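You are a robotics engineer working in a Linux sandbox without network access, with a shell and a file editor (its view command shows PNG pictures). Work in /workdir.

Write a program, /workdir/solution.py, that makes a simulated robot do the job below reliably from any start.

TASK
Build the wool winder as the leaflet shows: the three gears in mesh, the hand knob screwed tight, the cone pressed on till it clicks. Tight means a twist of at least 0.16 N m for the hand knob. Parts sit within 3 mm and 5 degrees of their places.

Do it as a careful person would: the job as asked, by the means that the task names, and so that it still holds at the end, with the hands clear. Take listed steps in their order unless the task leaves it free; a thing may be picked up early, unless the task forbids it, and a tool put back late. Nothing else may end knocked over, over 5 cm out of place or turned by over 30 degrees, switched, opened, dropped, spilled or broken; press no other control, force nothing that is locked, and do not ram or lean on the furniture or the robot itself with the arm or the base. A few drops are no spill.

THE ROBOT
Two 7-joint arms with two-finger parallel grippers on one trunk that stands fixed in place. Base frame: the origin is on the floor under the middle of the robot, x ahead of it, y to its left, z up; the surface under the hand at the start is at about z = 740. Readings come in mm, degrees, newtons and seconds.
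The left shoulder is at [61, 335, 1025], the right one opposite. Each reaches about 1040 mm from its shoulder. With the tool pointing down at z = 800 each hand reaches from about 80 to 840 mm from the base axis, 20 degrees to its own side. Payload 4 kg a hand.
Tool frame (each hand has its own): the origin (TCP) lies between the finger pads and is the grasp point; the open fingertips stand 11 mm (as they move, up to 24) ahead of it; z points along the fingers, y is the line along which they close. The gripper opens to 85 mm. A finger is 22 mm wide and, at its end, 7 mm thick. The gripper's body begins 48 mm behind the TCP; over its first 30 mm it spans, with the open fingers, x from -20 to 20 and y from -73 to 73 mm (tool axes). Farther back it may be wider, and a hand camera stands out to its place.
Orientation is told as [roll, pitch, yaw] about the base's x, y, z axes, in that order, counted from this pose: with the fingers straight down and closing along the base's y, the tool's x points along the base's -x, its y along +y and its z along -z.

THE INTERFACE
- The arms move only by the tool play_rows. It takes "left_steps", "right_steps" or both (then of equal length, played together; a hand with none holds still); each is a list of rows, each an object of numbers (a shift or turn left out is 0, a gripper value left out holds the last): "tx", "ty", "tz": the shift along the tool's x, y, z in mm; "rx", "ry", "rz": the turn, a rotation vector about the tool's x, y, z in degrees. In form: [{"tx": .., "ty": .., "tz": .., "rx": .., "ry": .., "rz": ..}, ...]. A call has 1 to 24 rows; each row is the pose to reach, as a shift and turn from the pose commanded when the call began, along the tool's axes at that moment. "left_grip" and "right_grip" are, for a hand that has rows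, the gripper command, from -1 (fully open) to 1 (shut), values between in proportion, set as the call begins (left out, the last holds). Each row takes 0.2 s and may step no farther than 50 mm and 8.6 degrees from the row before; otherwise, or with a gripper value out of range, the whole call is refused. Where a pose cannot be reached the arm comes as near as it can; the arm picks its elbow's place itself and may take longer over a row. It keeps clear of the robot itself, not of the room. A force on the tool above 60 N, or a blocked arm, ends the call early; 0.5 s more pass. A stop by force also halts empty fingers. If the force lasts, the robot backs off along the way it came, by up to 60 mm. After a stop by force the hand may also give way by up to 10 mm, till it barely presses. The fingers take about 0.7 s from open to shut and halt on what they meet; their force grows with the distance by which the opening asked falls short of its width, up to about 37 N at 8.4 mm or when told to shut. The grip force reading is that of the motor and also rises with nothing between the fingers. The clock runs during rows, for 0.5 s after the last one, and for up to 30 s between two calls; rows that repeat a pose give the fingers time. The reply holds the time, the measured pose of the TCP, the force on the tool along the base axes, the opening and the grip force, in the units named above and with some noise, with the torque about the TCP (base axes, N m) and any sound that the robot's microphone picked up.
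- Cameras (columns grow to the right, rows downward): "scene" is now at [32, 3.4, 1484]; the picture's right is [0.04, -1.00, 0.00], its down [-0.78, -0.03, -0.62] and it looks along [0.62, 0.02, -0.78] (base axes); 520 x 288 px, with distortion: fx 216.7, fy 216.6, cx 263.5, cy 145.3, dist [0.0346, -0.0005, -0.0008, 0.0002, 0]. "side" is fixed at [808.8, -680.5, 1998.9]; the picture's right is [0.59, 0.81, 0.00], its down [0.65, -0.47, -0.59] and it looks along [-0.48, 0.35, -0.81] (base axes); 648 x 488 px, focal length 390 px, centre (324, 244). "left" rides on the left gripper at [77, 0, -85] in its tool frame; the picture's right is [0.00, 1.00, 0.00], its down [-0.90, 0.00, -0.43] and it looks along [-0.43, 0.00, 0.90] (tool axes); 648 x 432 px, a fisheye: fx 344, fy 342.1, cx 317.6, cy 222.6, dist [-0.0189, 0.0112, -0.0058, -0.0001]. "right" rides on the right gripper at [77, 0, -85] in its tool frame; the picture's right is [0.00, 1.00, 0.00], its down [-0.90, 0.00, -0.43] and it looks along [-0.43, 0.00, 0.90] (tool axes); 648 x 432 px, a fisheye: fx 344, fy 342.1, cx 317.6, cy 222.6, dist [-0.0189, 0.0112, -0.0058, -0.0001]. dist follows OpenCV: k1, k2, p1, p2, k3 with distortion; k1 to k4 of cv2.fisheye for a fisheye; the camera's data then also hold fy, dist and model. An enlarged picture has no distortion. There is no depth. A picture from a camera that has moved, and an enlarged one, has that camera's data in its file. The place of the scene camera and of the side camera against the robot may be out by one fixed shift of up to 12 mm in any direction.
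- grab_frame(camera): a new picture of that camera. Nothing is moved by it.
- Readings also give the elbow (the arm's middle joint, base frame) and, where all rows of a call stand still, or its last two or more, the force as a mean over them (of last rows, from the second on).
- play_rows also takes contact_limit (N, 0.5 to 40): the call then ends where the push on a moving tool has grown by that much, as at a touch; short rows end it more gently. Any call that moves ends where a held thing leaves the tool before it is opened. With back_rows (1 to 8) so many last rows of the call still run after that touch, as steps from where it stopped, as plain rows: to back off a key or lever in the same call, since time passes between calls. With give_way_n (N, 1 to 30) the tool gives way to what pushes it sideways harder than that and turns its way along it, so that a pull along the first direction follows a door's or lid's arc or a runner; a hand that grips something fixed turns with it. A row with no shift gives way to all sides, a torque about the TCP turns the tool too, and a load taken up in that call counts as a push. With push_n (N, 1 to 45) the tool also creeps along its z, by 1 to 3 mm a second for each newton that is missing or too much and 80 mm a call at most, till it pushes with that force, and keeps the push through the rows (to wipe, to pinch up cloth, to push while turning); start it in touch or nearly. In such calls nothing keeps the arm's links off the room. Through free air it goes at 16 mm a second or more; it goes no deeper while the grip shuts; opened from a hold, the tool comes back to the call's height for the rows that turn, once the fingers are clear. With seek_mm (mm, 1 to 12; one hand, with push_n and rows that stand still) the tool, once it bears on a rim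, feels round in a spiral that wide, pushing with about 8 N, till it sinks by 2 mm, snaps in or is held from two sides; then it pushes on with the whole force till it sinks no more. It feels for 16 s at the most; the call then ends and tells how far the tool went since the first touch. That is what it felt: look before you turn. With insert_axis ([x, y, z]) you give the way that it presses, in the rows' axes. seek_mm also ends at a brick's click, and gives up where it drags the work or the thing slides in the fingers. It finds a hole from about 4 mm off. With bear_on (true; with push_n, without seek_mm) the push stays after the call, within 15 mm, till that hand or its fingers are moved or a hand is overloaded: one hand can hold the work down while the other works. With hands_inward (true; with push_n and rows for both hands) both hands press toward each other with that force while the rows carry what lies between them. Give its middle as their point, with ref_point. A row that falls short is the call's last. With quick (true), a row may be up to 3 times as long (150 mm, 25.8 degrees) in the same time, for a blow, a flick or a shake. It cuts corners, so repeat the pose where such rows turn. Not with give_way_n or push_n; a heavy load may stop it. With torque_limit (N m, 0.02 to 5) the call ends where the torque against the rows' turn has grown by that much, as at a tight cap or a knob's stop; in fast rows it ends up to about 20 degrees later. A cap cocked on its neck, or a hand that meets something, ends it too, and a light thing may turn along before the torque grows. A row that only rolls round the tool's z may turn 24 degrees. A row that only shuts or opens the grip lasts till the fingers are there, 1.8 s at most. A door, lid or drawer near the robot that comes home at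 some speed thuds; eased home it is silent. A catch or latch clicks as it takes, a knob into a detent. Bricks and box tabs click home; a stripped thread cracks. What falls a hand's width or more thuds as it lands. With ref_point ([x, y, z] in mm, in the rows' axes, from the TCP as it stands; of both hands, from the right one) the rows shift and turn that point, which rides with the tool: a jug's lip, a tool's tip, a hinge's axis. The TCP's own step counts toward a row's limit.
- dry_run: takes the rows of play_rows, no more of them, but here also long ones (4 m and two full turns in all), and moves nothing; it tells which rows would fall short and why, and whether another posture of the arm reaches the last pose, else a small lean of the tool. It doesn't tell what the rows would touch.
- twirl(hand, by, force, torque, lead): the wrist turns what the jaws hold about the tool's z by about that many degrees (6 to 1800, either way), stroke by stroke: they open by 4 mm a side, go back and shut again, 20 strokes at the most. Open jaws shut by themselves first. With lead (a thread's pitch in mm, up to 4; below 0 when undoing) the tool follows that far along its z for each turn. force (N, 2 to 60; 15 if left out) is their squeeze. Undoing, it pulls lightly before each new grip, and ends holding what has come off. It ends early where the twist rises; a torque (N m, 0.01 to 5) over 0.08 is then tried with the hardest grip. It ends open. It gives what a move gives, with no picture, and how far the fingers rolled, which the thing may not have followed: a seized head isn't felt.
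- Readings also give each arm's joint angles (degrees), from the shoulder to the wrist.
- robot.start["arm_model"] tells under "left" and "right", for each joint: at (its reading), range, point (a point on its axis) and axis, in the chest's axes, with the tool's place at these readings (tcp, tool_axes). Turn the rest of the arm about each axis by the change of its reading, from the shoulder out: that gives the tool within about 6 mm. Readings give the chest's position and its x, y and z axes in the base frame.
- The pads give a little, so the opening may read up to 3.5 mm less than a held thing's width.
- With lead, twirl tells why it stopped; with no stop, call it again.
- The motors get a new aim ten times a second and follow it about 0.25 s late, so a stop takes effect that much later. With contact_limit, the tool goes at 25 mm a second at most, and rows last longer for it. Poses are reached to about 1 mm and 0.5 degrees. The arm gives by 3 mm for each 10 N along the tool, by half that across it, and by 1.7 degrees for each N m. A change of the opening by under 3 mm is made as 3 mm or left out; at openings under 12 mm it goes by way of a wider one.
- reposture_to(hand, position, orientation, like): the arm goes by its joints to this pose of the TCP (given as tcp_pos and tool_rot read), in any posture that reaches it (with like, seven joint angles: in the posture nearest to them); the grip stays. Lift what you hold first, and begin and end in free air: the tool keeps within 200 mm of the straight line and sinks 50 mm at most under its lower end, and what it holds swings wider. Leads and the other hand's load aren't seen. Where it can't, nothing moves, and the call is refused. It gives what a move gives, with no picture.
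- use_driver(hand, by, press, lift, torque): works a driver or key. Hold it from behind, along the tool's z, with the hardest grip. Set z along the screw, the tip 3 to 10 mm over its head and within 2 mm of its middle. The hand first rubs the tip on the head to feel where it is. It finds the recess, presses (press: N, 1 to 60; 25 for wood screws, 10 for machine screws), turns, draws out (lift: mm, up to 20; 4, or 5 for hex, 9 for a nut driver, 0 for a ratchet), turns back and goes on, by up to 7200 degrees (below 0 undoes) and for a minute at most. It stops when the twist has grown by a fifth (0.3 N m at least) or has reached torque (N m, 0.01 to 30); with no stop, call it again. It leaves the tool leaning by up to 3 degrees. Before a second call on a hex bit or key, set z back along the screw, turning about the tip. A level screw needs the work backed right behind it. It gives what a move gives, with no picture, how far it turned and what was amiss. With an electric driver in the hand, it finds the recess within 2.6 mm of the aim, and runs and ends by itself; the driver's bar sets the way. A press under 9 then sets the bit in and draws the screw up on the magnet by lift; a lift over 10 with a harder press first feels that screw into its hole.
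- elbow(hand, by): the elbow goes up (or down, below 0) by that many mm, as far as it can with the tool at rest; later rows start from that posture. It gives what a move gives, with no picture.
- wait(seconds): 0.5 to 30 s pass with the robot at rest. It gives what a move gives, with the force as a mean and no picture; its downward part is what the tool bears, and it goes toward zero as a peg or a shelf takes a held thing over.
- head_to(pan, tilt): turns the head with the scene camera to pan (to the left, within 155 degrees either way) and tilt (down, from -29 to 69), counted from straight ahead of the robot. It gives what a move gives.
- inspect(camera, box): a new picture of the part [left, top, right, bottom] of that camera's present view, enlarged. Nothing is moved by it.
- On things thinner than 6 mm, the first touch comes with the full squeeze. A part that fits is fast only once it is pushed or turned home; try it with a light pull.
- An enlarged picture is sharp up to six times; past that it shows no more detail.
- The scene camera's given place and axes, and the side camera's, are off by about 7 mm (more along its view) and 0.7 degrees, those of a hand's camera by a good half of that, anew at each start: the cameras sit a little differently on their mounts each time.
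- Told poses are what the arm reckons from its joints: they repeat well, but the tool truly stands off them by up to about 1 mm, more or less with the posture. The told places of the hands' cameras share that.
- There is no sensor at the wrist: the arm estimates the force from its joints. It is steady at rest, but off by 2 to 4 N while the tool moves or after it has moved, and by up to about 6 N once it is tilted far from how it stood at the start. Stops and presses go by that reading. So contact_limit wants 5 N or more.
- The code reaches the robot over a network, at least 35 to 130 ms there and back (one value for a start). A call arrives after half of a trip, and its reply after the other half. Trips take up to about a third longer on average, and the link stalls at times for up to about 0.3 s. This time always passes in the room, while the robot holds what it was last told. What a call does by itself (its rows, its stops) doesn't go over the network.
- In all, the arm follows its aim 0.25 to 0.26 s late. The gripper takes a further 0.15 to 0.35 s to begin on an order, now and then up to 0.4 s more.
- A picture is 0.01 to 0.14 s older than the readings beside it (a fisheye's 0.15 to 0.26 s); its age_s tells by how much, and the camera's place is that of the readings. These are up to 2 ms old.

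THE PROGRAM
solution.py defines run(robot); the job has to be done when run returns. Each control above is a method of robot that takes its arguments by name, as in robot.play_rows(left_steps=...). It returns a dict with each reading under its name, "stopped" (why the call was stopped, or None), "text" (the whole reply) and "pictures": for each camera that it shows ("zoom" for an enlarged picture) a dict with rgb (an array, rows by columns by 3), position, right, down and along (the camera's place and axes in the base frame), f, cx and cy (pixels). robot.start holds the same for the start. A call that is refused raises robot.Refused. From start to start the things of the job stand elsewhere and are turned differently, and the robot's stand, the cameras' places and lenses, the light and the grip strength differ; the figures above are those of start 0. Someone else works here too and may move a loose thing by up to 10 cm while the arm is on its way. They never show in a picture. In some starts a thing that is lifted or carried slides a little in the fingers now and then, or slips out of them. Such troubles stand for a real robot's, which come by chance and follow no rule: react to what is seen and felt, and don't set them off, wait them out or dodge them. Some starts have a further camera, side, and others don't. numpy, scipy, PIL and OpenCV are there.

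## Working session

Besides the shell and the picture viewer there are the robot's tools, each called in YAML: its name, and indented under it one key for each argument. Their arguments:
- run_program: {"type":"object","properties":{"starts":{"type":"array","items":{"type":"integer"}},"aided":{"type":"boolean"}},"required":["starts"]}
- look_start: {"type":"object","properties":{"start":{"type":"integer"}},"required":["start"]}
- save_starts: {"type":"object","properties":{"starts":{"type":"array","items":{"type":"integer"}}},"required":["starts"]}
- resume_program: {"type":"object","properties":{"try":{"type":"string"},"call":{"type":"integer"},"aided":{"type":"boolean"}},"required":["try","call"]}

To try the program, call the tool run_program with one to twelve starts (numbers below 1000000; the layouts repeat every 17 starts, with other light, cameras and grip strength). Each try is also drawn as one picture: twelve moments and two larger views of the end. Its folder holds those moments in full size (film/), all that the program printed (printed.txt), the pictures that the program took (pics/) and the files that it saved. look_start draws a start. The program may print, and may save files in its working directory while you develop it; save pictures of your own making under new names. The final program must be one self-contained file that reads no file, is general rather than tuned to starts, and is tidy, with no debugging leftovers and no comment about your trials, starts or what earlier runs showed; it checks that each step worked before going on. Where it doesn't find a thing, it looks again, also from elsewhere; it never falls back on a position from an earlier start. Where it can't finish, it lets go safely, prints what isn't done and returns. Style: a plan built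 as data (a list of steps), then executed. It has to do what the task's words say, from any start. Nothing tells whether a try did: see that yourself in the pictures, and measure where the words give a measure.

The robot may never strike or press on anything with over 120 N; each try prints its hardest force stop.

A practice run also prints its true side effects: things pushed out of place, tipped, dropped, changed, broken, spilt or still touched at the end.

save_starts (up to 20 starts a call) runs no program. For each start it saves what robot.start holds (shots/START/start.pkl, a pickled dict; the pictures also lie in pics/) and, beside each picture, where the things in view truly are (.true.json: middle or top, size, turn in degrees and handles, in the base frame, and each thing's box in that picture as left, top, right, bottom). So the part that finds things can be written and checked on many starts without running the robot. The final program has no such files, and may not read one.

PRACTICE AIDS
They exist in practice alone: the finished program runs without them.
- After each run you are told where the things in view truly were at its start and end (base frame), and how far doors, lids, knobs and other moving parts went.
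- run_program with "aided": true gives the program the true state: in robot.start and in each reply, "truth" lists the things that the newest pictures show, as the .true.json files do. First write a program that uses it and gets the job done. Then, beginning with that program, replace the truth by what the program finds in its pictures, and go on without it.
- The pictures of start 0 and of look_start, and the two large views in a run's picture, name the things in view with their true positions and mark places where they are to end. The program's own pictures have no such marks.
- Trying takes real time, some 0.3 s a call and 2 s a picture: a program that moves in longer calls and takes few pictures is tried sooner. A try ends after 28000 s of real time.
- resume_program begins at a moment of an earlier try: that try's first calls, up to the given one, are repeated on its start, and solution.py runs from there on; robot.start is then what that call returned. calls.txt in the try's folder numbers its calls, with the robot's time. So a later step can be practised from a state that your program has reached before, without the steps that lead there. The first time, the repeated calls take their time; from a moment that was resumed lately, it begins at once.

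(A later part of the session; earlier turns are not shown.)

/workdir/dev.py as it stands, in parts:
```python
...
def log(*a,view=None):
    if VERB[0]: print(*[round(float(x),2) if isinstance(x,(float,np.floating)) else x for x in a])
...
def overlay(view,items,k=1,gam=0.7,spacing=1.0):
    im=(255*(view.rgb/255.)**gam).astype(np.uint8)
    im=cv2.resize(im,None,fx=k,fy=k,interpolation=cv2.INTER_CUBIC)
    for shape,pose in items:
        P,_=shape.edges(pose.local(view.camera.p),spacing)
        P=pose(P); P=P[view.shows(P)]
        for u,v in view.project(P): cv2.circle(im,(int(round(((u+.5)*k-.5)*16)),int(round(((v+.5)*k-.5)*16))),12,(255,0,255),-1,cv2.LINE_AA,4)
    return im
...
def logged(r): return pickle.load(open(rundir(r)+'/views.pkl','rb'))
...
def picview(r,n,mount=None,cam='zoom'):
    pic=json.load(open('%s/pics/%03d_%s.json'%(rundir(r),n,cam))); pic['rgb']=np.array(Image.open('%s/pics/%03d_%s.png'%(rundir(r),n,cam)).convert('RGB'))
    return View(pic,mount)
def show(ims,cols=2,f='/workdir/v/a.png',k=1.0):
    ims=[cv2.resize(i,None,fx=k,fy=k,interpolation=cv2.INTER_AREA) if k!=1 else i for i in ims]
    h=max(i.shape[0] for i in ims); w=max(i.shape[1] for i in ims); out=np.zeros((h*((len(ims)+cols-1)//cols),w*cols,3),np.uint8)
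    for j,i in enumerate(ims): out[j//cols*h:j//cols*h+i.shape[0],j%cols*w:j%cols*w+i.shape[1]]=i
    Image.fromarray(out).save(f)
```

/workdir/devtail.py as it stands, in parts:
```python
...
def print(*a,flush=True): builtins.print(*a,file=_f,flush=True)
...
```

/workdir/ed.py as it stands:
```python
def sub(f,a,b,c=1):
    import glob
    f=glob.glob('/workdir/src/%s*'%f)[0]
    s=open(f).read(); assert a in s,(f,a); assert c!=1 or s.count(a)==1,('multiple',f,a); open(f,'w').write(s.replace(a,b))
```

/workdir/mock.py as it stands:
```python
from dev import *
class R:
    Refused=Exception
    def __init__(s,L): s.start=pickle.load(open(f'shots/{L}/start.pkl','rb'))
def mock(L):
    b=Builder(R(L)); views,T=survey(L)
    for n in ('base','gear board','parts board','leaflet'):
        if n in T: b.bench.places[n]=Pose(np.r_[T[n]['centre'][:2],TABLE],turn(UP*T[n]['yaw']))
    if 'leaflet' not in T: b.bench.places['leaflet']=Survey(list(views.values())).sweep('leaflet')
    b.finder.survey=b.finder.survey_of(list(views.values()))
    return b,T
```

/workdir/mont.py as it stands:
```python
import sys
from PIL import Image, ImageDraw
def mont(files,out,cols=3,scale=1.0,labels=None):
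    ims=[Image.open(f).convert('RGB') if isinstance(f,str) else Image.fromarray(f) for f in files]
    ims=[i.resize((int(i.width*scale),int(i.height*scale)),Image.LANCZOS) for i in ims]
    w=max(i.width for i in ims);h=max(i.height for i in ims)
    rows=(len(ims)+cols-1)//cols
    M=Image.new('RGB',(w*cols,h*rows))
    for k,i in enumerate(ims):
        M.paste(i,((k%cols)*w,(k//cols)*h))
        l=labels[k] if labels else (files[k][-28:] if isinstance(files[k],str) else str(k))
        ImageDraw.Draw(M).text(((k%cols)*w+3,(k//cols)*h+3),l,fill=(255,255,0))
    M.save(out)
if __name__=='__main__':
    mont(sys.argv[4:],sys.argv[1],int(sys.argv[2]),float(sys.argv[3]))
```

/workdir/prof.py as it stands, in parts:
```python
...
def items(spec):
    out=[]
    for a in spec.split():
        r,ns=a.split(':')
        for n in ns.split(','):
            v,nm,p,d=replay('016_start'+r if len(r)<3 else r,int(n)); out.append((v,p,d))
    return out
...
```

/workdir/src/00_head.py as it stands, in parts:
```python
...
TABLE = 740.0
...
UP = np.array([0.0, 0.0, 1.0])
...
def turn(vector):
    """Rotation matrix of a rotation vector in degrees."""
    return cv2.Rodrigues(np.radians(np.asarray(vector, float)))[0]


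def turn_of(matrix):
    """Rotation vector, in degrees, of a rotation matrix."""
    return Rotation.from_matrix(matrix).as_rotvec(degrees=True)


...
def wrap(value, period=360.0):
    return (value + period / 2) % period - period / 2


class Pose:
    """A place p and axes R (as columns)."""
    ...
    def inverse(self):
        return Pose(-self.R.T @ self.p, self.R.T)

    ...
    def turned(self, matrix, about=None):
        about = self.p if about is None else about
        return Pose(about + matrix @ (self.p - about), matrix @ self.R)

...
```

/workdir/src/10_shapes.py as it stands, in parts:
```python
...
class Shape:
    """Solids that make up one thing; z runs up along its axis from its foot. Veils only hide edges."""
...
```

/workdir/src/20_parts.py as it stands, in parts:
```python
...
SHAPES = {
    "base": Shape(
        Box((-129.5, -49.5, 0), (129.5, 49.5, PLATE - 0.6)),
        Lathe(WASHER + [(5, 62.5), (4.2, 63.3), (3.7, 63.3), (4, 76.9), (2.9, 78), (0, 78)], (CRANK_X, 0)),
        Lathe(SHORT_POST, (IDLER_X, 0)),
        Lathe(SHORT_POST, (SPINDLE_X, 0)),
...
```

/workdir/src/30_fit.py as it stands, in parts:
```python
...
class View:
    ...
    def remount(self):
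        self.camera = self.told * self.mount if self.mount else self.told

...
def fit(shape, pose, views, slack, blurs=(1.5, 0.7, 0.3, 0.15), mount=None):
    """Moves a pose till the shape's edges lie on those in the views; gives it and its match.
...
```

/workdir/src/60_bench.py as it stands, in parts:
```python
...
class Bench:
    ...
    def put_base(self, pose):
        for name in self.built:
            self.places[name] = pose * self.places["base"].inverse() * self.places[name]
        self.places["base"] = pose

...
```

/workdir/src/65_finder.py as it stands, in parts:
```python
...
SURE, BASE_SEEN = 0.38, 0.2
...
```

View /workdir/v/a.png

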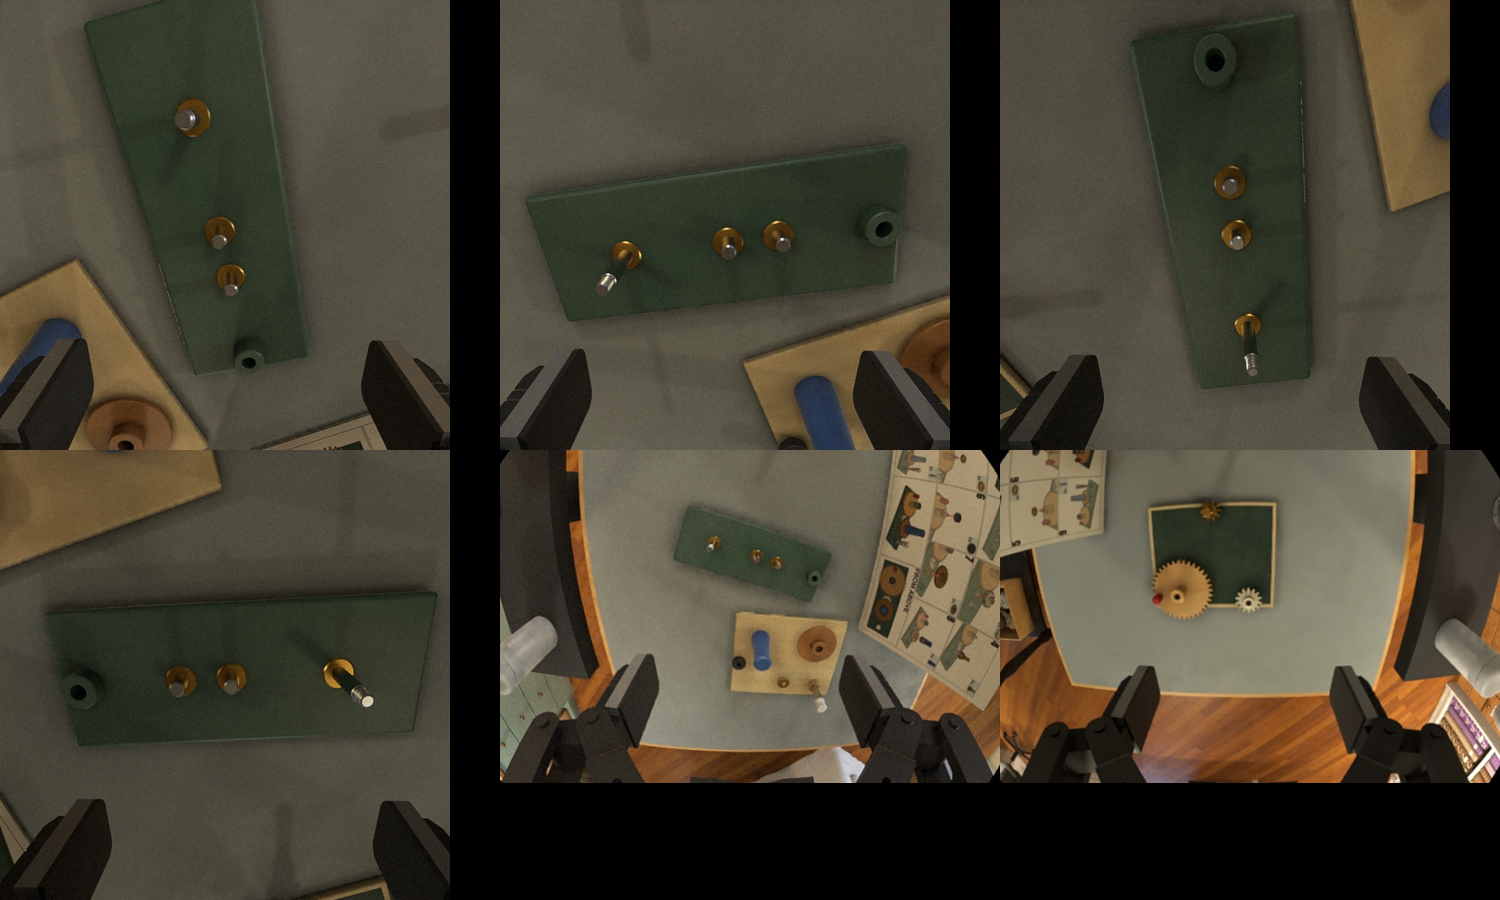

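```bash
cd /workdir; grep -n "calibrate" runs/024_start115/log.txt; cat > t.py <<'E'
from dev import *
r='024_start115'
d=logged(r); 
T=[x['truth'] for x in d.values() if x['name']=='base' and x['truth']][0]; print(T)
m=Pose()
vs=[picview(r,n,m) for n in (26,29,31,34)]
B=Pose(np.r_[T['centre'][:2],TABLE],turn(UP*T['yaw']))
shape=SHAPES['base']
slack, blurs = (10, 10, 0.01, 0.001, 0.001, 3), (5, 3.5, 2.5, 1.5, 0.7, 0.3, 0.15)
ims=[overlay(v,[(shape,B)]) for v in vs]
for start in (B,Pose((563.64,-159.9,740),turn(UP*-16.17))):
    m.p=np.zeros(3); m.R=np.eye(3)
    for v in vs: v.remount()
    p,mt=fit(shape,start,vs,slack,blurs,m); print(p.p,p.yaw,mt,m.p,turn_of(m.R))
    if start is B: ims+=[overlay(v,[(shape,p)]) for v in vs]
show(ims,4,k=0.72)
E
python3 t.py
```

```text
6:#6 c26 t58 calibrate right [ 567.12 -166.1   740.  ] -18.15 0.15 [-1.22  7.28 -5.52] [-0.45 -0.34 -0.2 ] 
15:#15 c51 t112 calibrate right [ 561.43 -158.61  740.  ] -18.62 0.11 [-0.75  0.17 -4.52] [0.01 0.26 0.15] 
20:#20 c75 t166 calibrate right [606.26 121.85 740.  ] -0.44 0.1 [ 3.35  3.21 -8.95] [-0.32 -0.64 -0.39] 
26:#26 c99 t217 calibrate right [ 492.77 -140.52  740.  ] -17.52 0.08 [-2.71  3.41 -6.61] [-0.13  0.13  0.1 ] 
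37:#36 c140 t308 calibrate right [ 568.1  -166.94  740.  ] -18.93 0.21 [-2.16  6.26 -1.92] [-0.66 -0.15 -0.02] 
42:#41 c153 t349 calibrate left [ 568.58 -166.82  740.  ] -18.28 0.3 [ 0.34 -2.53 -3.41] [-0.49 -0.2  -0.08] 
{'name': 'winder base', 'centre': [569.0, -167.0, 779.0], 'size': [260.0, 100.0, 78.0], 'yaw': -18.0, 'tilt': 0, 'foot_top_z': [740.0, 818.0]}
[ 569.39 -167.04  740.  ] -18.684594340013113 0.31778263730648276 [-1.75  5.51  2.76] [-0.69 -0.25 -0.08]
[ 567.17 -166.15  740.  ] -18.173054843775677 0.1582030194414263 [-1.24  7.4  -5.43] [-0.43 -0.33 -0.2 ]
```

View /workdir/v/a.png

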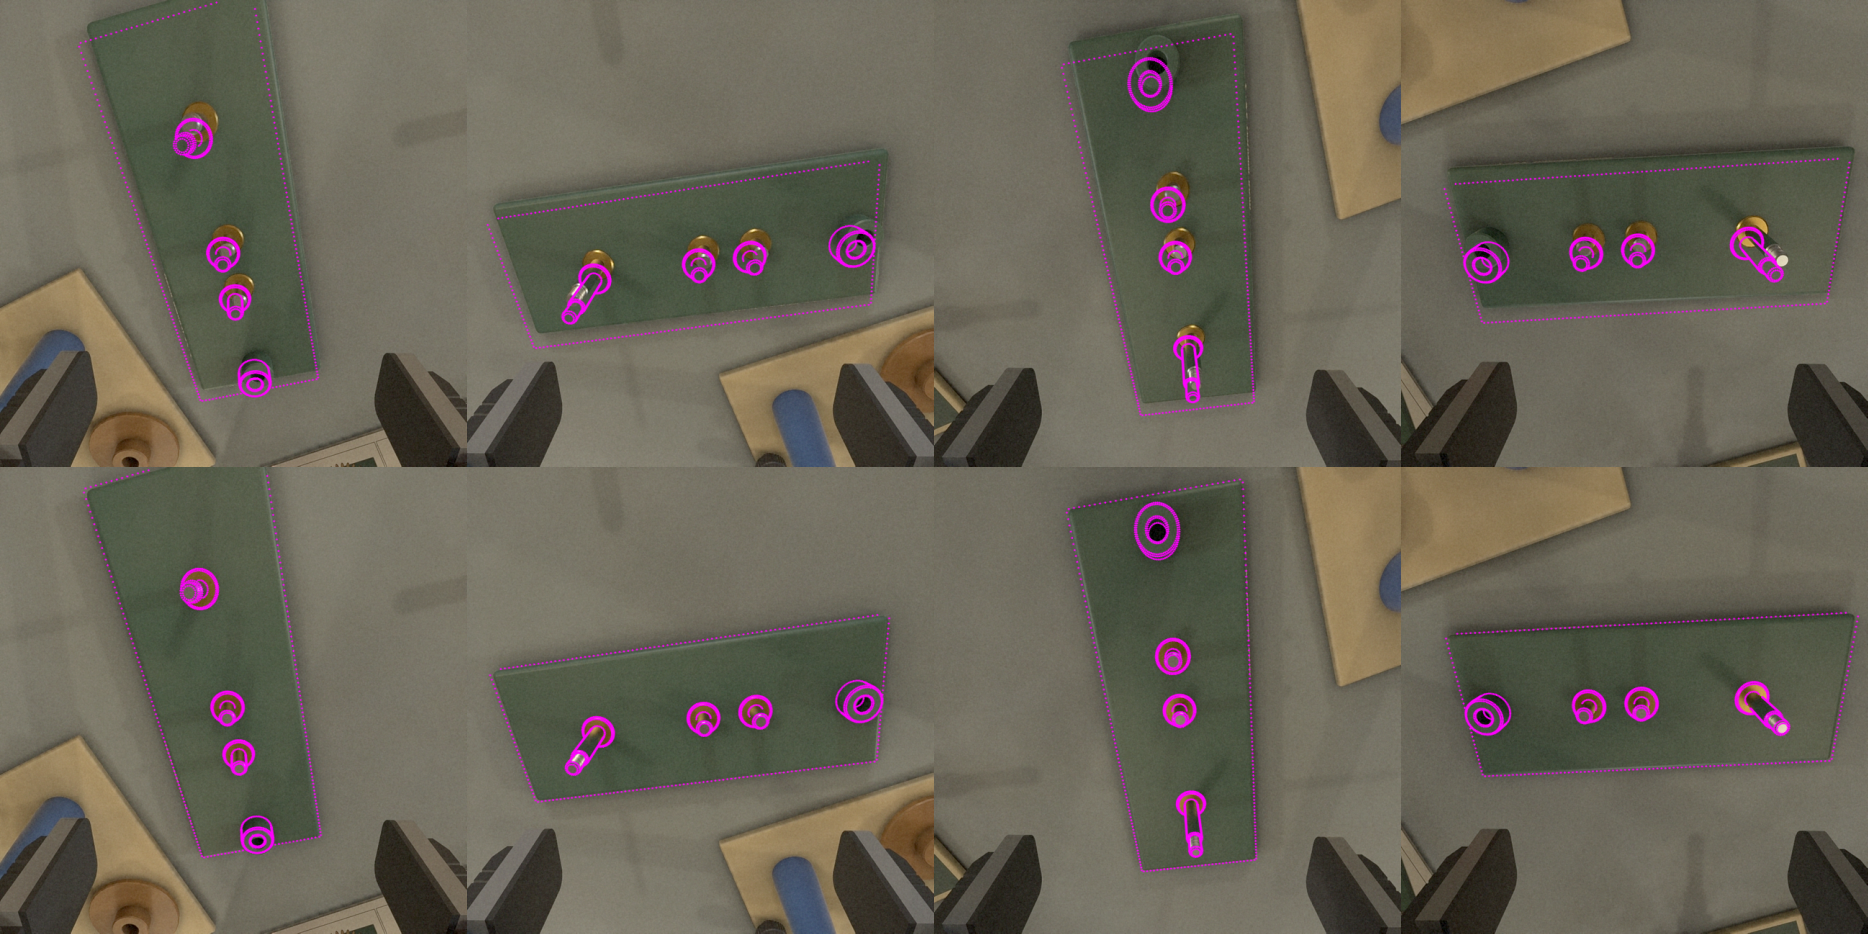

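```bash
cd /workdir; cat > evcal.py <<'E'
from dev import *
import re,os
def cases():
    out=[]
    for r in sorted(glob.glob('/workdir/runs/02[0-9]_*')):
        if not os.path.exists(r+'/views.pkl'): continue
        name=os.path.basename(r); L=open(r+'/log.txt').read().splitlines()
        T=[x['truth'] for x in logged(name).values() if x['name']=='base' and x['truth']]
        if not T: continue
        zs=[int(os.path.basename(f)[:3]) for f in sorted(glob.glob(r+'/pics/0??_zoom.png'))]
        zs=[z for z in zs if Image.open('%s/pics/%03d_zoom.png'%(r,z)).size==(648,648)]
        cal=[l for l in L if ' calibrate ' in l]; ob=[l for l in L if 'outline base' in l][0]
        nums=lambda l:[float(x) for x in re.findall(r'-?\d+\.\d*',l)]
        o=nums(ob)
        if len(cal)!=2 and '115' not in name: continue
        out.append((name,'right',zs[:4],o,nums(cal[0]),T[0]))
        if len(cal)==2: out.append((name,'left',zs[4:8],o,nums(cal[1]),T[0]))
    return out
if __name__=='__main__':
    C=cases(); pickle.dump(C,open('cal.pkl','wb'))
    for name,h,z,o,c,T in C: print(name,h,z,np.round(np.array(o[:2])-T['centre'][:2]),round(wrap(o[3]-T['yaw']),1),np.round(np.array(c[:2])-T['centre'][:2],1),c[4],c[5:8],c[8:11])
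E
python3 evcal.py
```

```text
020_start35 right [28, 31, 33, 36] [-561.  602.] -126.0 [ 1.  -0.4] 0.39 [1.79, -0.01, -2.9] [-0.54, 0.23, 0.1]
020_start35 left [43, 46, 48, 51] [-561.  602.] -126.0 [ 1.4 -0.2] 0.34 [-0.73, -2.28, 4.34] [0.18, -0.07, -0.0]
020_start36 right [24, 27, 29, 32] [-579.  554.] -9.0 [-0.4 -1.1] 0.34 [3.61, -2.7, 5.68] [-0.7, -0.16, -0.12]
020_start36 left [39, 42, 44, 47] [-579.  554.] -9.0 [-0.5 -1.6] 0.39 [7.06, -2.03, -0.03] [-0.28, -0.11, -0.22]
020_start38 right [26, 29, 31, 34] [-579.  665.] 18.0 [-0.8  1. ] 0.37 [1.7, -2.3, -3.39] [0.08, -0.18, -0.12]
020_start38 left [41, 44, 46, 49] [-579.  665.] 18.0 [-0.9  1.7] 0.34 [-0.4, -5.89, 7.5] [0.02, 0.0, 0.02]
020_start39 right [23, 26, 28, 31] [-616.  591.] -133.0 [0.8 0.2] 0.36 [-4.47, 1.4, 0.02] [-0.32, 0.06, 0.1]
020_start39 left [38, 41, 43, 46] [-616.  591.] -133.0 [ 1.2 -0.1] 0.37 [0.15, -2.44, 5.13] [-0.81, 0.5, 0.26]
020_start40 right [24, 27, 29, 32] [-558.  498.] -174.0 [1.3 0.4] 0.35 [1.11, -2.51, 1.75] [-0.56, 0.2, 0.08]
020_start40 left [39, 42, 44, 47] [-558.  498.] -174.0 [ 1.5 -0.3] 0.37 [-1.12, -0.11, 4.17] [-0.05, -0.18, -0.11]
020_start42 right [24, 27, 29, 32] [-528.  457.] -174.0 [1.  1.4] 0.37 [0.13, -0.82, -4.6] [-0.16, -0.38, -0.19]
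020_start42 left [39, 42, 44, 47] [-528.  457.] -174.0 [1.1 1.1] 0.38 [-0.09, -1.79, -8.48] [-0.1, 0.18, 0.06]
020_start43 right [23, 26, 28, 31] [-579.  579.] 21.0 [-0.9  0.6] 0.35 [-3.73, -1.85, -1.73] [0.03, -0.1, 0.04]
020_start43 left [38, 41, 43, 46] [-579.  579.] 21.0 [-0.3  0.5] 0.35 [-0.29, -4.4, 3.76] [-0.54, 0.53, 0.25]
020_start44 right [28, 31, 33, 36] [-671.  731.] -87.0 [0.3 0.7] 0.37 [1.2, 1.18, 2.3] [-0.54, -0.02, -0.02]
020_start44 left [43, 46, 48, 51] [-671.  731.] -87.0 [1.9 0.9] 0.33 [1.33, -3.14, 4.38] [-0.56, -0.48, -0.24]
020_start45 right [23, 26, 28, 31] [-570.  481.] 67.0 [-0.2  0. ] 0.3 [3.05, -0.2, -4.65] [-0.16, -0.61, -0.36]
020_start45 left [39, 42, 44, 47] [-570.  481.] 67.0 [-0.2  0.3] 0.36 [2.45, 1.37, 5.16] [0.02, -0.27, -0.17]
020_start46 right [29, 32, 34, 37] [-541.  562.] -39.0 [-1.3 -0.5] 0.29 [0.01, 0.75, 3.15] [-0.49, 0.24, 0.22]
020_start46 left [44, 47, 49, 52] [-541.  562.] -39.0 [ 0.8 -0.7] 0.3 [4.04, -4.76, 1.21] [-0.59, 0.21, 0.01]
020_start47 right [26, 29, 31, 35] [-568.  731.] 38.0 [-0.2 -0.2] 0.36 [1.05, -2.04, -5.89] [-0.79, -0.2, -0.11]
020_start47 left [42, 45, 47, 50] [-568.  731.] 38.0 [-1.  -0.8] 0.34 [1.58, 1.89, -4.17] [-0.01, 0.07, -0.01]
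020_start49 right [23, 26, 28, 31] [-522.  419.] -60.0 [-0.9 -0.7] 0.33 [-0.77, -0.17, 3.48] [-0.54, 0.01, 0.01]
020_start49 left [38, 41, 43, 46] [-522.  419.] -60.0 [-1.1 -0.3] 0.37 [-3.35, 3.15, -1.16] [-0.47, 0.18, 0.15]
021_start51 right [28, 31, 33, 36] [-566.  615.] -21.0 [-0.8 -0.4] 0.34 [4.55, -1.19, -0.63] [-0.45, 0.53, 0.14]
021_start51 left [43, 46, 48, 51] [-566.  615.] -21.0 [-1.3 -0.5] 0.39 [0.72, 0.25, 1.31] [0.07, 0.13, 0.08]
021_start52 right [28, 31, 33, 36] [-561.  598.] -126.0 [1.6 0.4] 0.37 [-2.92, 0.22, 0.21] [-0.12, 0.2, 0.15]
021_start52 left [43, 46, 48, 51] [-561.  598.] -126.0 [1.4 0.9] 0.33 [-0.14, -2.48, -1.97] [-0.14, -0.2, -0.08]
021_start54 right [28, 31, 33, 36] [-591.  660.] -135.0 [ 0.7 -0.6] 0.29 [0.1, -3.55, -2.06] [-0.42, 0.03, 0.02]
021_start54 left [43, 46, 48, 51] [-591.  660.] -135.0 [ 0.7 -0.4] 0.36 [-3.43, -1.12, -11.78] [-0.7, 0.32, 0.25]
021_start55 right [24, 27, 29, 32] [-579.  657.] 18.0 [-1.4  1.2] 0.36 [-0.34, -0.34, -1.62] [-0.41, -0.14, -0.05]
021_start55 left [39, 42, 44, 47] [-579.  657.] 18.0 [-2.  1.] 0.39 [3.43, -0.75, 0.08] [-0.36, -0.19, -0.2]
021_start58 right [24, 27, 29, 32] [-535.  544.] -157.0 [0.5 0.3] 0.37 [3.73, -0.69, -6.54] [0.18, -0.14, -0.16]
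021_start58 left [39, 42, 44, 47] [-535.  544.] -157.0 [ 0.2 -0. ] 0.37 [-1.0, -2.3, 2.81] [-0.46, 0.13, 0.1]
021_start61 right [25, 28, 30, 33] [-671.  727.] -87.0 [-0.2 -0.4] 0.28 [1.27, -0.62, -14.21] [-0.52, 0.27, 0.2]
021_start61 left [40, 43, 45, 48] [-671.  727.] -87.0 [-0.5 -0.6] 0.39 [2.1, -0.96, -0.24] [0.14, 0.28, 0.05]
021_start63 right [28, 31, 33, 36] [-541.  562.] -39.0 [0.1 0.1] 0.34 [-0.9, -2.0, -1.08] [-0.54, 0.27, 0.18]
021_start63 left [43, 46, 48, 51] [-541.  562.] -39.0 [-0.1 -0.6] 0.28 [-0.11, -4.93, -1.57] [-0.63, 0.12, 0.09]
021_start64 right [28, 31, 33, 36] [-568.  739.] 38.0 [0.6 0.5] 0.32 [1.73, -5.75, -3.61] [-0.38, -0.25, -0.17]
021_start64 left [43, 46, 48, 51] [-568.  739.] 38.0 [0.1 0.8] 0.34 [-0.6, 3.0, 1.95] [-0.01, 0.55, 0.26]
022_start52 right [28, 31, 33, 36] [1. 2.] -0.3 [1.6 0.3] 0.36 [-2.53, -0.28, 0.12] [-0.22, 0.13, 0.1]
022_start52 left [43, 46, 48, 51] [1. 2.] -0.3 [1.4 0.9] 0.34 [-0.13, -2.19, -1.88] [-0.09, -0.2, -0.14]
022_start55 right [24, 27, 29, 32] [-3.  0.] 0.3 [-1.4  1.2] 0.36 [-0.32, -0.47, -1.68] [-0.44, -0.15, -0.08]
022_start55 left [39, 42, 44, 47] [-3.  0.] 0.3 [-2.   1.1] 0.39 [3.67, -0.68, 0.18] [-0.36, -0.21, -0.18]
022_start58 right [24, 27, 29, 32] [ 0. -4.] -0.7 [0.4 0.3] 0.37 [3.99, -0.64, -6.55] [0.16, -0.19, -0.18]
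022_start58 left [39, 42, 44, 47] [ 0. -4.] -0.7 [ 0. -0.] 0.37 [-1.21, -2.06, 2.82] [-0.43, 0.17, 0.13]
022_start61 right [25, 28, 30, 33] [ 0. -4.] -2.4 [-0.1 -0.5] 0.28 [1.53, -0.52, -14.28] [-0.48, 0.21, 0.15]
022_start61 left [40, 43, 45, 48] [ 0. -4.] -2.4 [-0.4 -0.7] 0.38 [2.15, -0.98, -0.42] [0.13, 0.25, 0.11]
022_start71 right [24, 27, 29, 32] [-2.  1.] 1.3 [0.2 0.1] 0.39 [-0.83, 2.84, -0.15] [-0.52, 0.42, 0.16]
022_start71 left [39, 42, 44, 47] [-2.  1.] 1.3 [0.3 0.6] 0.35 [-3.33, -2.62, -1.42] [-0.84, 0.45, 0.26]
022_start73 right [23, 26, 28, 31] [1. 0.] 0.2 [0.3 0.8] 0.37 [0.86, -3.36, -0.83] [-0.3, 0.33, 0.11]
022_start73 left [38, 41, 43, 46] [1. 0.] 0.2 [0.4 1.1] 0.36 [-2.06, -3.81, 5.41] [-0.25, -0.02, 0.08]
022_start74 right [24, 27, 30, 32] [-2. -5.] -0.3 [0.9 0.5] 0.37 [-4.12, -0.96, -12.55] [-0.32, -0.11, 0.08]
022_start74 left [39, 42, 44, 47] [-2. -5.] -0.3 [0.3 0.4] 0.35 [-4.05, 3.35, 14.78] [0.08, 0.05, 0.1]
022_start77 right [23, 26, 28, 31] [-2.  1.] 0.3 [-1.5 -0.3] 0.33 [-2.2, -3.24, -2.03] [-0.56, 0.09, 0.09]
022_start77 left [38, 41, 43, 46] [-2.  1.] 0.3 [-1.4 -1.6] 0.3 [-2.38, -3.69, -3.3] [-0.27, -0.12, -0.0]
023_start101 right [23, 26, 28, 31] [-1.  1.] 0.7 [1.5 0.8] 0.36 [-2.15, 2.87, 2.85] [-0.4, 0.2, 0.1]
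023_start101 left [38, 41, 43, 46] [-1.  1.] 0.7 [-0.6  0.7] 0.35 [0.45, 0.84, 5.91] [-0.59, -0.12, -0.07]
023_start85 right [28, 31, 33, 36] [-2. -1.] -0.8 [ 0.8 -0.8] 0.29 [0.95, -4.18, -0.57] [-0.79, 0.19, 0.11]
023_start85 left [43, 46, 48, 51] [-2. -1.] -0.8 [ 0.3 -0.5] 0.38 [0.54, 1.36, 2.93] [-0.62, -0.44, -0.22]
023_start86 right [28, 31, 33, 36] [0. 2.] -0.5 [ 1.1 -0.5] 0.37 [-1.63, -0.25, -1.59] [-0.43, -0.0, 0.06]
023_start86 left [43, 46, 48, 51] [0. 2.] -0.5 [ 1.4 -0.5] 0.35 [-1.0, 0.65, -8.35] [-0.23, -0.17, -0.07]
023_start88 right [26, 29, 31, 34] [ 0. -0.] 0.7 [ 0.1 -0.5] 0.34 [-3.06, 2.4, -7.03] [-0.12, -0.07, -0.02]
023_start88 left [41, 44, 46, 49] [ 0. -0.] 0.7 [ 1.  -0.2] 0.34 [-4.47, 0.22, -0.97] [-0.67, -0.12, 0.02]
023_start90 right [23, 26, 28, 31] [1. 0.] -0.0 [0.3 0.2] 0.35 [-3.55, -1.75, -6.41] [-0.18, -0.25, -0.04]
023_start90 left [38, 41, 43, 46] [1. 0.] -0.0 [0.8 1. ] 0.35 [-3.24, -3.62, 4.06] [-0.43, 0.02, 0.1]
023_start92 right [24, 27, 29, 32] [-5.  6.] -0.7 [-0.4 -0.1] 0.32 [3.02, 2.51, 5.79] [-0.25, 0.14, 0.03]
023_start92 left [39, 42, 44, 47] [-5.  6.] -0.7 [-0.3 -0.3] 0.38 [-1.75, -1.26, -6.11] [0.21, -0.66, -0.3]
023_start94 right [23, 26, 28, 31] [-6.  1.] 0.2 [ 0.  -0.2] 0.33 [-1.76, 4.72, 5.24] [-0.25, -0.12, -0.02]
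023_start94 left [38, 41, 43, 46] [-6.  1.] 0.2 [-0.1  0. ] 0.34 [-1.29, 3.47, 4.29] [-0.1, 0.2, 0.13]
023_start95 right [23, 26, 28, 31] [-1. -0.] 0.5 [0.8 0.4] 0.33 [1.44, -2.99, -0.28] [-0.5, 0.1, 0.02]
023_start95 left [38, 41, 43, 46] [-1. -0.] 0.5 [0.6 0.2] 0.35 [-1.91, -3.63, -8.09] [-0.0, -0.15, -0.04]
023_start96 right [23, 26, 28, 31] [1. 4.] -0.5 [0.1 0.3] 0.34 [0.91, 1.0, 1.95] [-0.48, 0.22, 0.08]
023_start96 left [38, 41, 43, 46] [1. 4.] -0.5 [0.8 0.9] 0.36 [4.61, -2.27, -8.52] [0.23, -0.68, -0.49]
023_start97 right [24, 27, 29, 32] [ 2. -1.] -0.1 [ 0.  -1.9] 0.35 [0.32, -0.98, -7.27] [-0.49, -0.02, -0.04]
023_start97 left [39, 42, 44, 47] [ 2. -1.] -0.1 [ 0.2 -2.5] 0.39 [0.08, -5.37, -4.09] [-0.54, 0.03, -0.02]
023_start98 right [27, 30, 32, 35] [-4. -2.] 0.3 [-0.6  1.2] 0.36 [1.94, -2.93, -4.3] [-0.46, -0.05, -0.09]
023_start98 left [44, 47, 49, 52] [-4. -2.] 0.3 [-0.2  0.3] 0.31 [-0.16, 6.08, 4.63] [-0.37, 0.12, 0.09]
023_start99 right [27, 30, 32, 35] [1. 0.] 0.6 [0.5 1.8] 0.39 [-2.15, -0.18, -0.45] [-0.14, -0.16, -0.02]
023_start99 left [42, 45, 47, 50] [1. 0.] 0.6 [-0.4  0.9] 0.37 [-1.44, -1.92, 4.09] [0.07, 0.23, 0.1]
024_start101 right [23, 26, 28, 31] [-2. -0.] -0.2 [1.5 0.6] 0.36 [-2.25, 2.74, 2.87] [-0.44, 0.23, 0.12]
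024_start101 left [38, 41, 43, 46] [-2. -0.] -0.2 [-0.6  0.8] 0.35 [0.69, 0.74, 5.91] [-0.61, -0.18, -0.08]
024_start104 right [23, 26, 28, 31] [ 1. -1.] -0.3 [-0.2 -1. ] 0.36 [2.07, -4.49, 1.58] [-0.5, -0.32, -0.18]
024_start104 left [38, 41, 43, 46] [ 1. -1.] -0.3 [-1.6 -1.9] 0.36 [2.88, -4.52, 3.37] [0.01, 0.26, 0.02]
024_start106 right [24, 27, 29, 32] [-2. -4.] 0.3 [-1.3  0.4] 0.33 [3.34, 1.4, -6.71] [-0.34, 0.44, 0.09]
024_start106 left [39, 42, 44, 47] [-2. -4.] 0.3 [-1.5  0.7] 0.34 [0.12, -0.2, -1.28] [-0.33, 0.53, 0.26]
024_start108 right [24, 27, 29, 32] [-1. -5.] 0.2 [0.5 0.7] 0.35 [0.27, 0.34, -6.4] [-0.2, 0.1, 0.08]
024_start108 left [39, 42, 44, 47] [-1. -5.] 0.2 [ 1.9 -0.2] 0.4 [1.61, -1.7, -5.28] [-0.26, 0.39, 0.14]
024_start110 right [23, 26, 28, 31] [ 1. -0.] 0.1 [0.5 0.7] 0.39 [-0.1, -0.99, -6.83] [-0.59, 0.01, 0.0]
024_start110 left [38, 41, 43, 46] [ 1. -0.] 0.1 [1.6 1.1] 0.4 [-1.48, -1.66, 3.35] [-0.16, 0.31, 0.17]
024_start112 right [28, 31, 33, 36] [-2. -3.] -1.1 [0.  0.1] 0.37 [4.71, -0.99, 0.9] [-0.46, 0.18, 0.03]
024_start112 left [44, 47, 49, 52] [-2. -3.] -1.1 [-0.9  0.1] 0.31 [2.61, 1.77, -6.43] [-0.31, -0.05, -0.12]
024_start115 right [26, 29, 31, 34] [-5.  7.] 1.8 [-1.9  0.9] 0.15 [-1.22, 7.28, -5.52] [-0.45, -0.34, -0.2]
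024_start117 right [23, 26, 28, 31] [-1.  1.] -1.3 [-0.  -1.2] 0.37 [-0.51, 2.38, 0.12] [-0.15, 0.27, 0.17]
024_start117 left [38, 41, 43, 46] [-1.  1.] -1.3 [-0.7 -0.4] 0.37 [-0.2, -2.1, 4.49] [0.72, 0.43, 0.18]
```

```bash
cd /workdir; cat > t.py <<'E'
from dev import *
import sys
C=pickle.load(open('cal.pkl','rb'))
C=[c for c in C if c[0][:3] in('022','023','024')]
shape=SHAPES['base']; plate=Shape(shape.solids[0])
slack, blurs = (10, 10, 0.01, 0.001, 0.001, 3), (5, 3.5, 2.5, 1.5, 0.7, 0.3, 0.15)
def A(b,vs,m): return fit(shape,b,vs,slack,blurs,m)
def B(b,vs,m):
    b,_=fit(plate,b,vs,slack,(12,8,5,3,2),m)
    return fit(shape,b,vs,slack,(2.5,1.5,0.7,0.3,0.15),m)
def D(b,vs,m):
    b,_=fit(plate,b,vs,slack,(12,8,5,3,2),m)
    return fit(shape,b,vs,slack,blurs,m)
def E(b,vs,m):
    return fit(shape,b,vs,slack,(12,8)+blurs,m)
rng=np.random.default_rng(1); R={k:[] for k in 'ABDE'}; TT={k:0 for k in 'ABDE'}
for name,h,z,o,c,T in C[int(sys.argv[1])::2]:
    if '115' in name: c=[569.39,-167.04,740,-18.68,0.32,-1.75,5.51,2.76,-.69,-.25,-.08]
    true=Pose(c[5:8],turn(c[8:11])); extra=Pose(rng.normal(size=3)*(5,5,8),turn(rng.normal(size=3)*0.6))
    b=Pose(np.array(c[:3])+rng.normal(size=3)*(5,5,0),turn(UP*(c[3]+1.5*rng.normal())))
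    row=[]
    for k,f in dict(A=A,B=B,D=D,E=E).items():
        m=Pose(); vs=[picview(name,n,m) for n in z]
        for v in vs: v.told=v.told*true*extra.inverse(); v.remount()
        t=time.time(); p,mt=f(b,vs,m); TT[k]+=time.time()-t
        e=np.linalg.norm(m((0,0,120))-extra((0,0,120))); R[k].append((mt/c[4],e)); row.append('%s %.2f %.1f'%(k,mt/c[4],e))
    print(name,h,extra.p.round(),*row,flush=True)
for k in R: a=np.array(R[k]); print(k,(a[:,0]<.9).sum(),(a[:,1]>1.5).sum(),len(a),TT[k]/len(a))
E
export OMP_NUM_THREADS=1; python3 t.py 0 > v/o0.txt & python3 t.py 1 > v/o1.txt; wait; cat v/o0.txt v/o1.txt
```

```text
022_start52 right [2. 4. 3.] A 0.99 0.0 B 1.00 0.0 D 1.00 0.0 E 1.00 0.0
022_start55 right [ 0.  3. -6.] A 1.01 0.2 B 1.01 0.2 D 1.01 0.2 E 1.01 0.2
022_start58 right [ 0. -1. 10.] A 1.00 0.2 B 1.00 0.2 D 1.00 0.2 E 1.00 0.2
022_start61 right [11. -6. -3.] A 0.31 9.8 B 1.01 0.4 D 1.01 0.4 E 1.01 0.4
022_start71 right [-6. -3. -1.] A 1.00 0.1 B 1.00 0.2 D 1.00 0.1 E 1.00 0.1
022_start73 right [ 2. -4.  6.] A 0.99 0.3 B 1.00 0.3 D 0.99 0.3 E 0.99 0.3
022_start74 right [ 0.  1. -8.] A 1.01 0.1 B 1.01 0.1 D 1.01 0.1 E 1.01 0.1
022_start77 right [ 6. -1. -6.] A 1.02 0.5 B 1.02 0.5 D 1.02 0.5 E 1.02 0.5
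023_start101 right [  4.   1. -13.] A 0.99 0.2 B 0.99 0.1 D 0.99 0.1 E 0.99 0.2
023_start85 right [ 4.  1. -1.] A 1.02 0.5 B 1.02 0.5 D 1.02 0.5 E 1.02 0.5
023_start86 right [-3.  4. -1.] A 1.01 0.4 B 1.01 0.4 D 1.01 0.4 E 1.01 0.4
023_start88 right [-3.  1. -2.] A 0.99 0.2 B 1.00 0.2 D 1.00 0.2 E 0.99 0.2
023_start90 right [  8.  -8. -20.] A 0.37 5.0 B 1.00 0.7 D 1.00 0.7 E 0.99 0.7
023_start92 right [-2.  3. -3.] A 1.01 0.2 B 1.01 0.1 D 1.01 0.1 E 1.01 0.1
023_start94 right [-5.  7. -0.] A 1.01 0.3 B 1.01 0.3 D 1.01 0.3 E 1.00 0.3
023_start95 right [ 4. -3. -8.] A 0.99 0.5 B 0.99 0.5 D 0.99 0.5 E 0.99 0.5
023_start96 right [ 4. -1. -5.] A 1.00 0.1 B 1.00 0.1 D 1.00 0.1 E 1.00 0.1
023_start97 right [-0.  1. -0.] A 0.99 0.5 B 0.99 0.5 D 0.99 0.5 E 0.99 0.5
023_start98 right [ 2.  1. -7.] A 0.98 0.6 B 0.98 0.6 D 0.98 0.6 E 0.98 0.6
023_start99 right [-2.  6.  8.] A 1.02 0.4 B 1.02 0.4 D 1.02 0.4 E 1.02 0.4
024_start101 right [ 9. 10. -9.] A 1.01 0.3 B 1.02 0.4 D 1.01 0.4 E 1.01 0.4
024_start104 right [ 3. -3. -2.] A 1.01 0.2 B 1.01 0.3 D 1.01 0.3 E 1.01 0.2
024_start106 right [-1.  4. -3.] A 1.00 0.1 B 1.00 0.1 D 0.99 0.1 E 1.00 0.1
024_start108 right [ 2.  2. -3.] A 1.01 0.1 B 1.01 0.1 D 1.01 0.1 E 1.01 0.1
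024_start110 right [ 0. -1.  2.] A 1.00 0.5 B 1.00 0.5 D 1.00 0.5 E 1.00 0.5
024_start112 right [-2. -0.  2.] A 0.99 0.3 B 0.99 0.3 D 0.99 0.3 E 0.99 0.3
024_start115 right [ -4.   3. -14.] A 0.99 0.3 B 0.99 0.3 D 0.99 0.3 E 0.99 0.3
024_start117 left [ -3.   2. -20.] A 0.99 0.3 B 0.24 17.7 D 0.25 17.6 E 1.00 0.2
A 2 2 28 0.40260376249040875
B 1 1 28 0.3559455360685076
D 1 1 28 0.4847383669444493
E 0 0 28 0.5804189699036735
022_start52 left [2. 4. 3.] A 0.99 0.1 B 0.99 0.1 D 0.99 0.1 E 0.99 0.1
022_start55 left [ 0.  3. -6.] A 0.99 0.1 B 0.99 0.1 D 0.99 0.1 E 0.99 0.1
022_start58 left [ 0. -1. 10.] A 0.98 0.3 B 0.98 0.3 D 0.98 0.3 E 0.98 0.3
022_start61 left [11. -6. -3.] A 0.44 8.5 B 1.00 0.4 D 1.00 0.3 E 1.00 0.3
022_start71 left [-6. -3. -1.] A 1.00 0.1 B 1.00 0.1 D 1.01 0.1 E 1.00 0.1
022_start73 left [ 2. -4.  6.] A 1.01 0.3 B 1.01 0.3 D 1.01 0.3 E 1.01 0.3
022_start74 left [ 0.  1. -8.] A 1.01 0.1 B 1.01 0.1 D 1.01 0.1 E 1.01 0.1
022_start77 left [ 6. -1. -6.] A 0.99 0.3 B 0.99 0.3 D 0.99 0.3 E 0.99 0.3
023_start101 left [  4.   1. -13.] A 0.99 0.1 B 1.00 0.1 D 0.99 0.1 E 0.99 0.1
023_start85 left [ 4.  1. -1.] A 0.99 0.5 B 0.99 0.6 D 0.98 0.5 E 0.99 0.5
023_start86 left [-3.  4. -1.] A 1.00 0.2 B 1.01 0.2 D 1.00 0.3 E 1.01 0.2
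023_start88 left [-3.  1. -2.] A 0.98 0.2 B 0.98 0.2 D 0.98 0.2 E 0.98 0.2
023_start90 left [  8.  -8. -20.] A 0.20 13.7 B 1.02 0.7 D 1.02 0.7 E 1.02 0.7
023_start92 left [-2.  3. -3.] A 0.99 0.3 B 0.99 0.3 D 0.99 0.3 E 0.99 0.3
023_start94 left [-5.  7. -0.] A 1.00 0.2 B 1.00 0.2 D 1.00 0.2 E 1.00 0.2
023_start95 left [ 4. -3. -8.] A 1.01 0.6 B 1.02 0.6 D 1.02 0.6 E 1.01 0.6
023_start96 left [ 4. -1. -5.] A 0.97 0.2 B 0.98 0.3 D 0.97 0.2 E 0.97 0.2
023_start97 left [-0.  1. -0.] A 1.01 0.6 B 1.00 0.6 D 1.00 0.6 E 1.00 0.6
023_start98 left [ 2.  1. -7.] A 0.98 0.6 B 0.98 0.6 D 0.98 0.6 E 0.98 0.6
023_start99 left [-2.  6.  8.] A 0.35 4.3 B 1.01 0.3 D 1.01 0.3 E 1.01 0.3
024_start101 left [ 9. 10. -9.] A 0.35 1.8 B 0.98 0.3 D 0.98 0.3 E 0.98 0.3
024_start104 left [ 3. -3. -2.] A 1.00 0.1 B 1.00 0.1 D 1.00 0.1 E 1.00 0.1
024_start106 left [-1.  4. -3.] A 1.00 0.0 B 1.00 0.0 D 1.00 0.0 E 1.00 0.0
024_start108 left [ 2.  2. -3.] A 0.99 0.1 B 0.99 0.1 D 0.99 0.1 E 0.99 0.1
024_start110 left [ 0. -1.  2.] A 1.00 0.4 B 1.00 0.4 D 1.00 0.4 E 1.00 0.4
024_start112 left [-2. -0.  2.] A 1.01 0.3 B 1.02 0.3 D 1.02 0.3 E 1.02 0.3
024_start117 right [ -4.   3. -14.] A 1.01 0.2 B 1.01 0.2 D 1.01 0.2 E 1.01 0.2
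A 4 4 27 0.40245453516642254
B 0 0 27 0.3547681349295157
D 0 0 27 0.4863275068777579
E 0 0 27 0.5872414641910129
```

```bash
cd /workdir; cat > t.py <<'E'
from ed import sub
sub('65','''        bench, shape, blanks = self.bench, SHAPES["base"], []
        slack, blurs = (10, 10, 0.01, 0.001, 0.001, 3), (5, 3.5, 2.5, 1.5, 0.7, 0.3, 0.15)
        for _ in range(4):''','''        bench, blanks = self.bench, []
        for _ in range(4):''')
sub('65','''            views = [view for view in views if view]
            pose, match = fit(shape, base, views, slack, blurs, hand.mount)
            twin, twin_match = fit(shape, pose.turned(turn(UP * 180)), views, slack, blurs[2:])
            log("twin", twin_match)
            if twin_match > match:
                pose, match = fit(shape, twin, views, slack, blurs, hand.mount)
            log("calibrate", hand.side, pose.p, pose.yaw, match, hand.mount.p, turn_of(hand.mount.R))
            if match > BASE_SEEN:
                bench.put_base(pose)
                return
            hand.mount.p, hand.mount.R = np.zeros(3), np.eye(3)
''','''            pose, match, mount = max((fit_mount(base.turned(turn(UP * yaw)), [view.picture for view in views if view], hand, widest)
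                                      for yaw in (0, 180) for widest in (12, 5)), key=match_of)
            log("calibrate", hand.side, pose.p, pose.yaw, match, mount.p, turn_of(mount.R))
            if match > BASE_SEEN:
                hand.mount.p, hand.mount.R = mount.p, mount.R
                bench.put_base(pose)
                return
''')
E
cat mock2.py; grep -n "" runs/024_start110/log.txt | grep -v "cand\|posture" | sed -n '/thrust ring: in place/,$p' | head -40 | cut -c1-200
```

```text
from mock import *
def full(L):
    """bench with parts as the 016 run (or truth) found them"""
    b,T=mock(L)
    r=glob.glob('runs/*_start%d/views.pkl'%L); found={}
    for f in sorted(r)[::-1]:
        for n,d in logged(f.split('/')[1]+'/').items():
            if d['what']=='spot' and d['name'] not in found and np.linalg.norm(Pose(*d['pose'])(SHAPES[d['name']].middle)-T[d['name']]['centre'])<5: found[d['name']]=Pose(*d['pose'])
    for n in PARTS:
        if T[n]['tilt']==0: found[n]=Pose(np.array(T[n]['centre'])-SHAPES[n].middle,found[n].R if n in found and n=='crank gear' else None)
        if T[n]['tilt']==0: found[n].p[2]=min((740,748,755),key=lambda z:abs(z-found[n].p[2]))
        if n in found: b.bench.places[n]=found[n]
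    return b,T
def plan_map(b,f='v/a.png'):
    h=b.bench.relief().heights; im=np.uint8(np.clip((h-TABLE)*2+40*(h>TABLE),0,255))[100:520,100:700][::-1,::-1]
    Image.fromarray(cv2.resize(im,None,fx=2,fy=2,interpolation=0)).save(f)
def snap(r,k=-1):
    S=pickle.load(open(rundir(r)+'/snaps.pkl','rb'))[k]; b,T=mock(int(r.split('start')[1])%17); B=b.bench
    B.places={n:Pose(*p) for n,p in S['places'].items()}; B.built=S['built']
    for h,m in zip(B.hands,S['mounts']): h.mount=Pose(*m)
    return b,S
165:thrust ring: in place
166:#162 c139 t293 grasp hand knob left ('end', 4, 0, 0) [30.    0.01  0.03] 51.8 0.87 None 
169:#165 c144 t311   level 0.57 0.31 0.75 0.73 
170:#166 c144 t311 confirm hand knob [ 431.44 -233.39  739.89] 0.03 [ 0.78  0.49 -0.09] 0.75  |err [ 1.  1. -0.] tilt 0
173:#169 c147 t316   level 0.57 0.13 0.75 0.74 
174:#170 c147 t316 confirm hand knob [ 431.55 -233.76  740.18] 0.04 [ 0.1  -0.37  0.29] 0.75  |err [2. 0. 0.] tilt 0
175:#171 c148 t319 gap 27.2 27.8 [-0.67  0.36 -0.23] 
176:#172 c150 t320 held [-0.15 -0.79 27.65] [ 0.17 -0.28  0.19] [-0.25  0.32 -0.  ] 0.72 27.2 12.27 
177:DROP hand knob [614. 108. 868.]
178:hand knob: the left hand was stopped on its way: dropped
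186:#180 c157 t333 spot hand knob 0.41 [624. 116. 758.] [615.04 109.39 775.57] 0.62 0.7  |err [ 1.  1. -0.] tilt 0
187:#181 c157 t333   level 0.62 -0.42 0.7 0.71 
188:hand knob: no way to take it was found
203:#196 c160 t340 spot hand knob 0.43 [636.  36. 758.] [656.61  51.6  748.15] 100.6 0.21  |err [ 43. -56. -28.] tilt 0
211:#204 c161 t340 spot hand knob 0.42 [616. 116. 758.] [614.67 109.29 775.47] 0.41 0.74  |err [ 1.  1. -1.] tilt 0
212:#205 c161 t340   level 0.41 -0.53 0.74 0.72 
213:hand knob: no way to take it was found
221:#213 c164 t348 spot hand knob 0.44 [608. 116. 758.] [614.14 109.1  775.62] 0.34 0.72  |err [ 0.  1. -0.] tilt 0
222:#214 c164 t348   level 0.34 -0.38 0.72 0.72 
223:hand knob: no way to take it was found
231:#222 c167 t356 spot hand knob 0.46 [612. 108. 758.] [614.3  107.95 775.06] 0.53 0.67  |err [ 0. -0. -1.] tilt 0
232:#223 c167 t356   level 0.53 -0.94 0.67 0.65 
233:hand knob: no way to take it was found
241:#231 c170 t362 spot hand knob 0.44 [616. 104. 758.] [614.86 107.77 774.5 ] 0.57 0.68  |err [ 1. -0. -1.] tilt 0
242:#232 c170 t362   level 0.57 -1.5 0.68 0.68 
243:hand knob: no way to take it was found
251:#240 c173 t370 spot hand knob 0.44 [608. 112. 758.] [614.12 108.5  775.71] 0.45 0.7  |err [ 0.  0. -0.] tilt 0
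252:#241 c173 t370   level 0.45 -0.29 0.7 0.7 
253:hand knob: no way to take it was found
261:#249 c177 t380 spot hand knob 0.42 [624. 116. 758.] [615.17 109.11 775.24] 0.55 0.72  |err [ 1.  1. -1.] tilt 0
262:#250 c177 t380   level 0.55 -0.76 0.72 0.71 
263:hand knob: no way to take it was found
271:#258 c180 t389 spot hand knob 0.41 [616. 108. 758.] [613.95 108.2  773.82] 0.57 0.67  |err [-0.  0. -2.] tilt 0
272:#259 c180 t389   level 0.57 -2.18 0.67 0.66 
273:hand knob: no way to take it was found
281:#267 c184 t398 spot hand knob 0.44 [616. 112. 758.] [614.38 108.51 774.66] 0.65 0.64  |err [ 0.  1. -1.] tilt 0
282:#268 c184 t398   level 0.65 -1.34 0.64 0.63 
283:hand knob: no way to take it was found
291:#276 c187 t405 spot hand knob 0.42 [624. 116. 758.] [614.81 109.65 775.82] 0.65 0.7  |err [ 1.  2. -0.] tilt 0
292:#277 c187 t405   level 0.65 -0.18 0.7 0.68 
```

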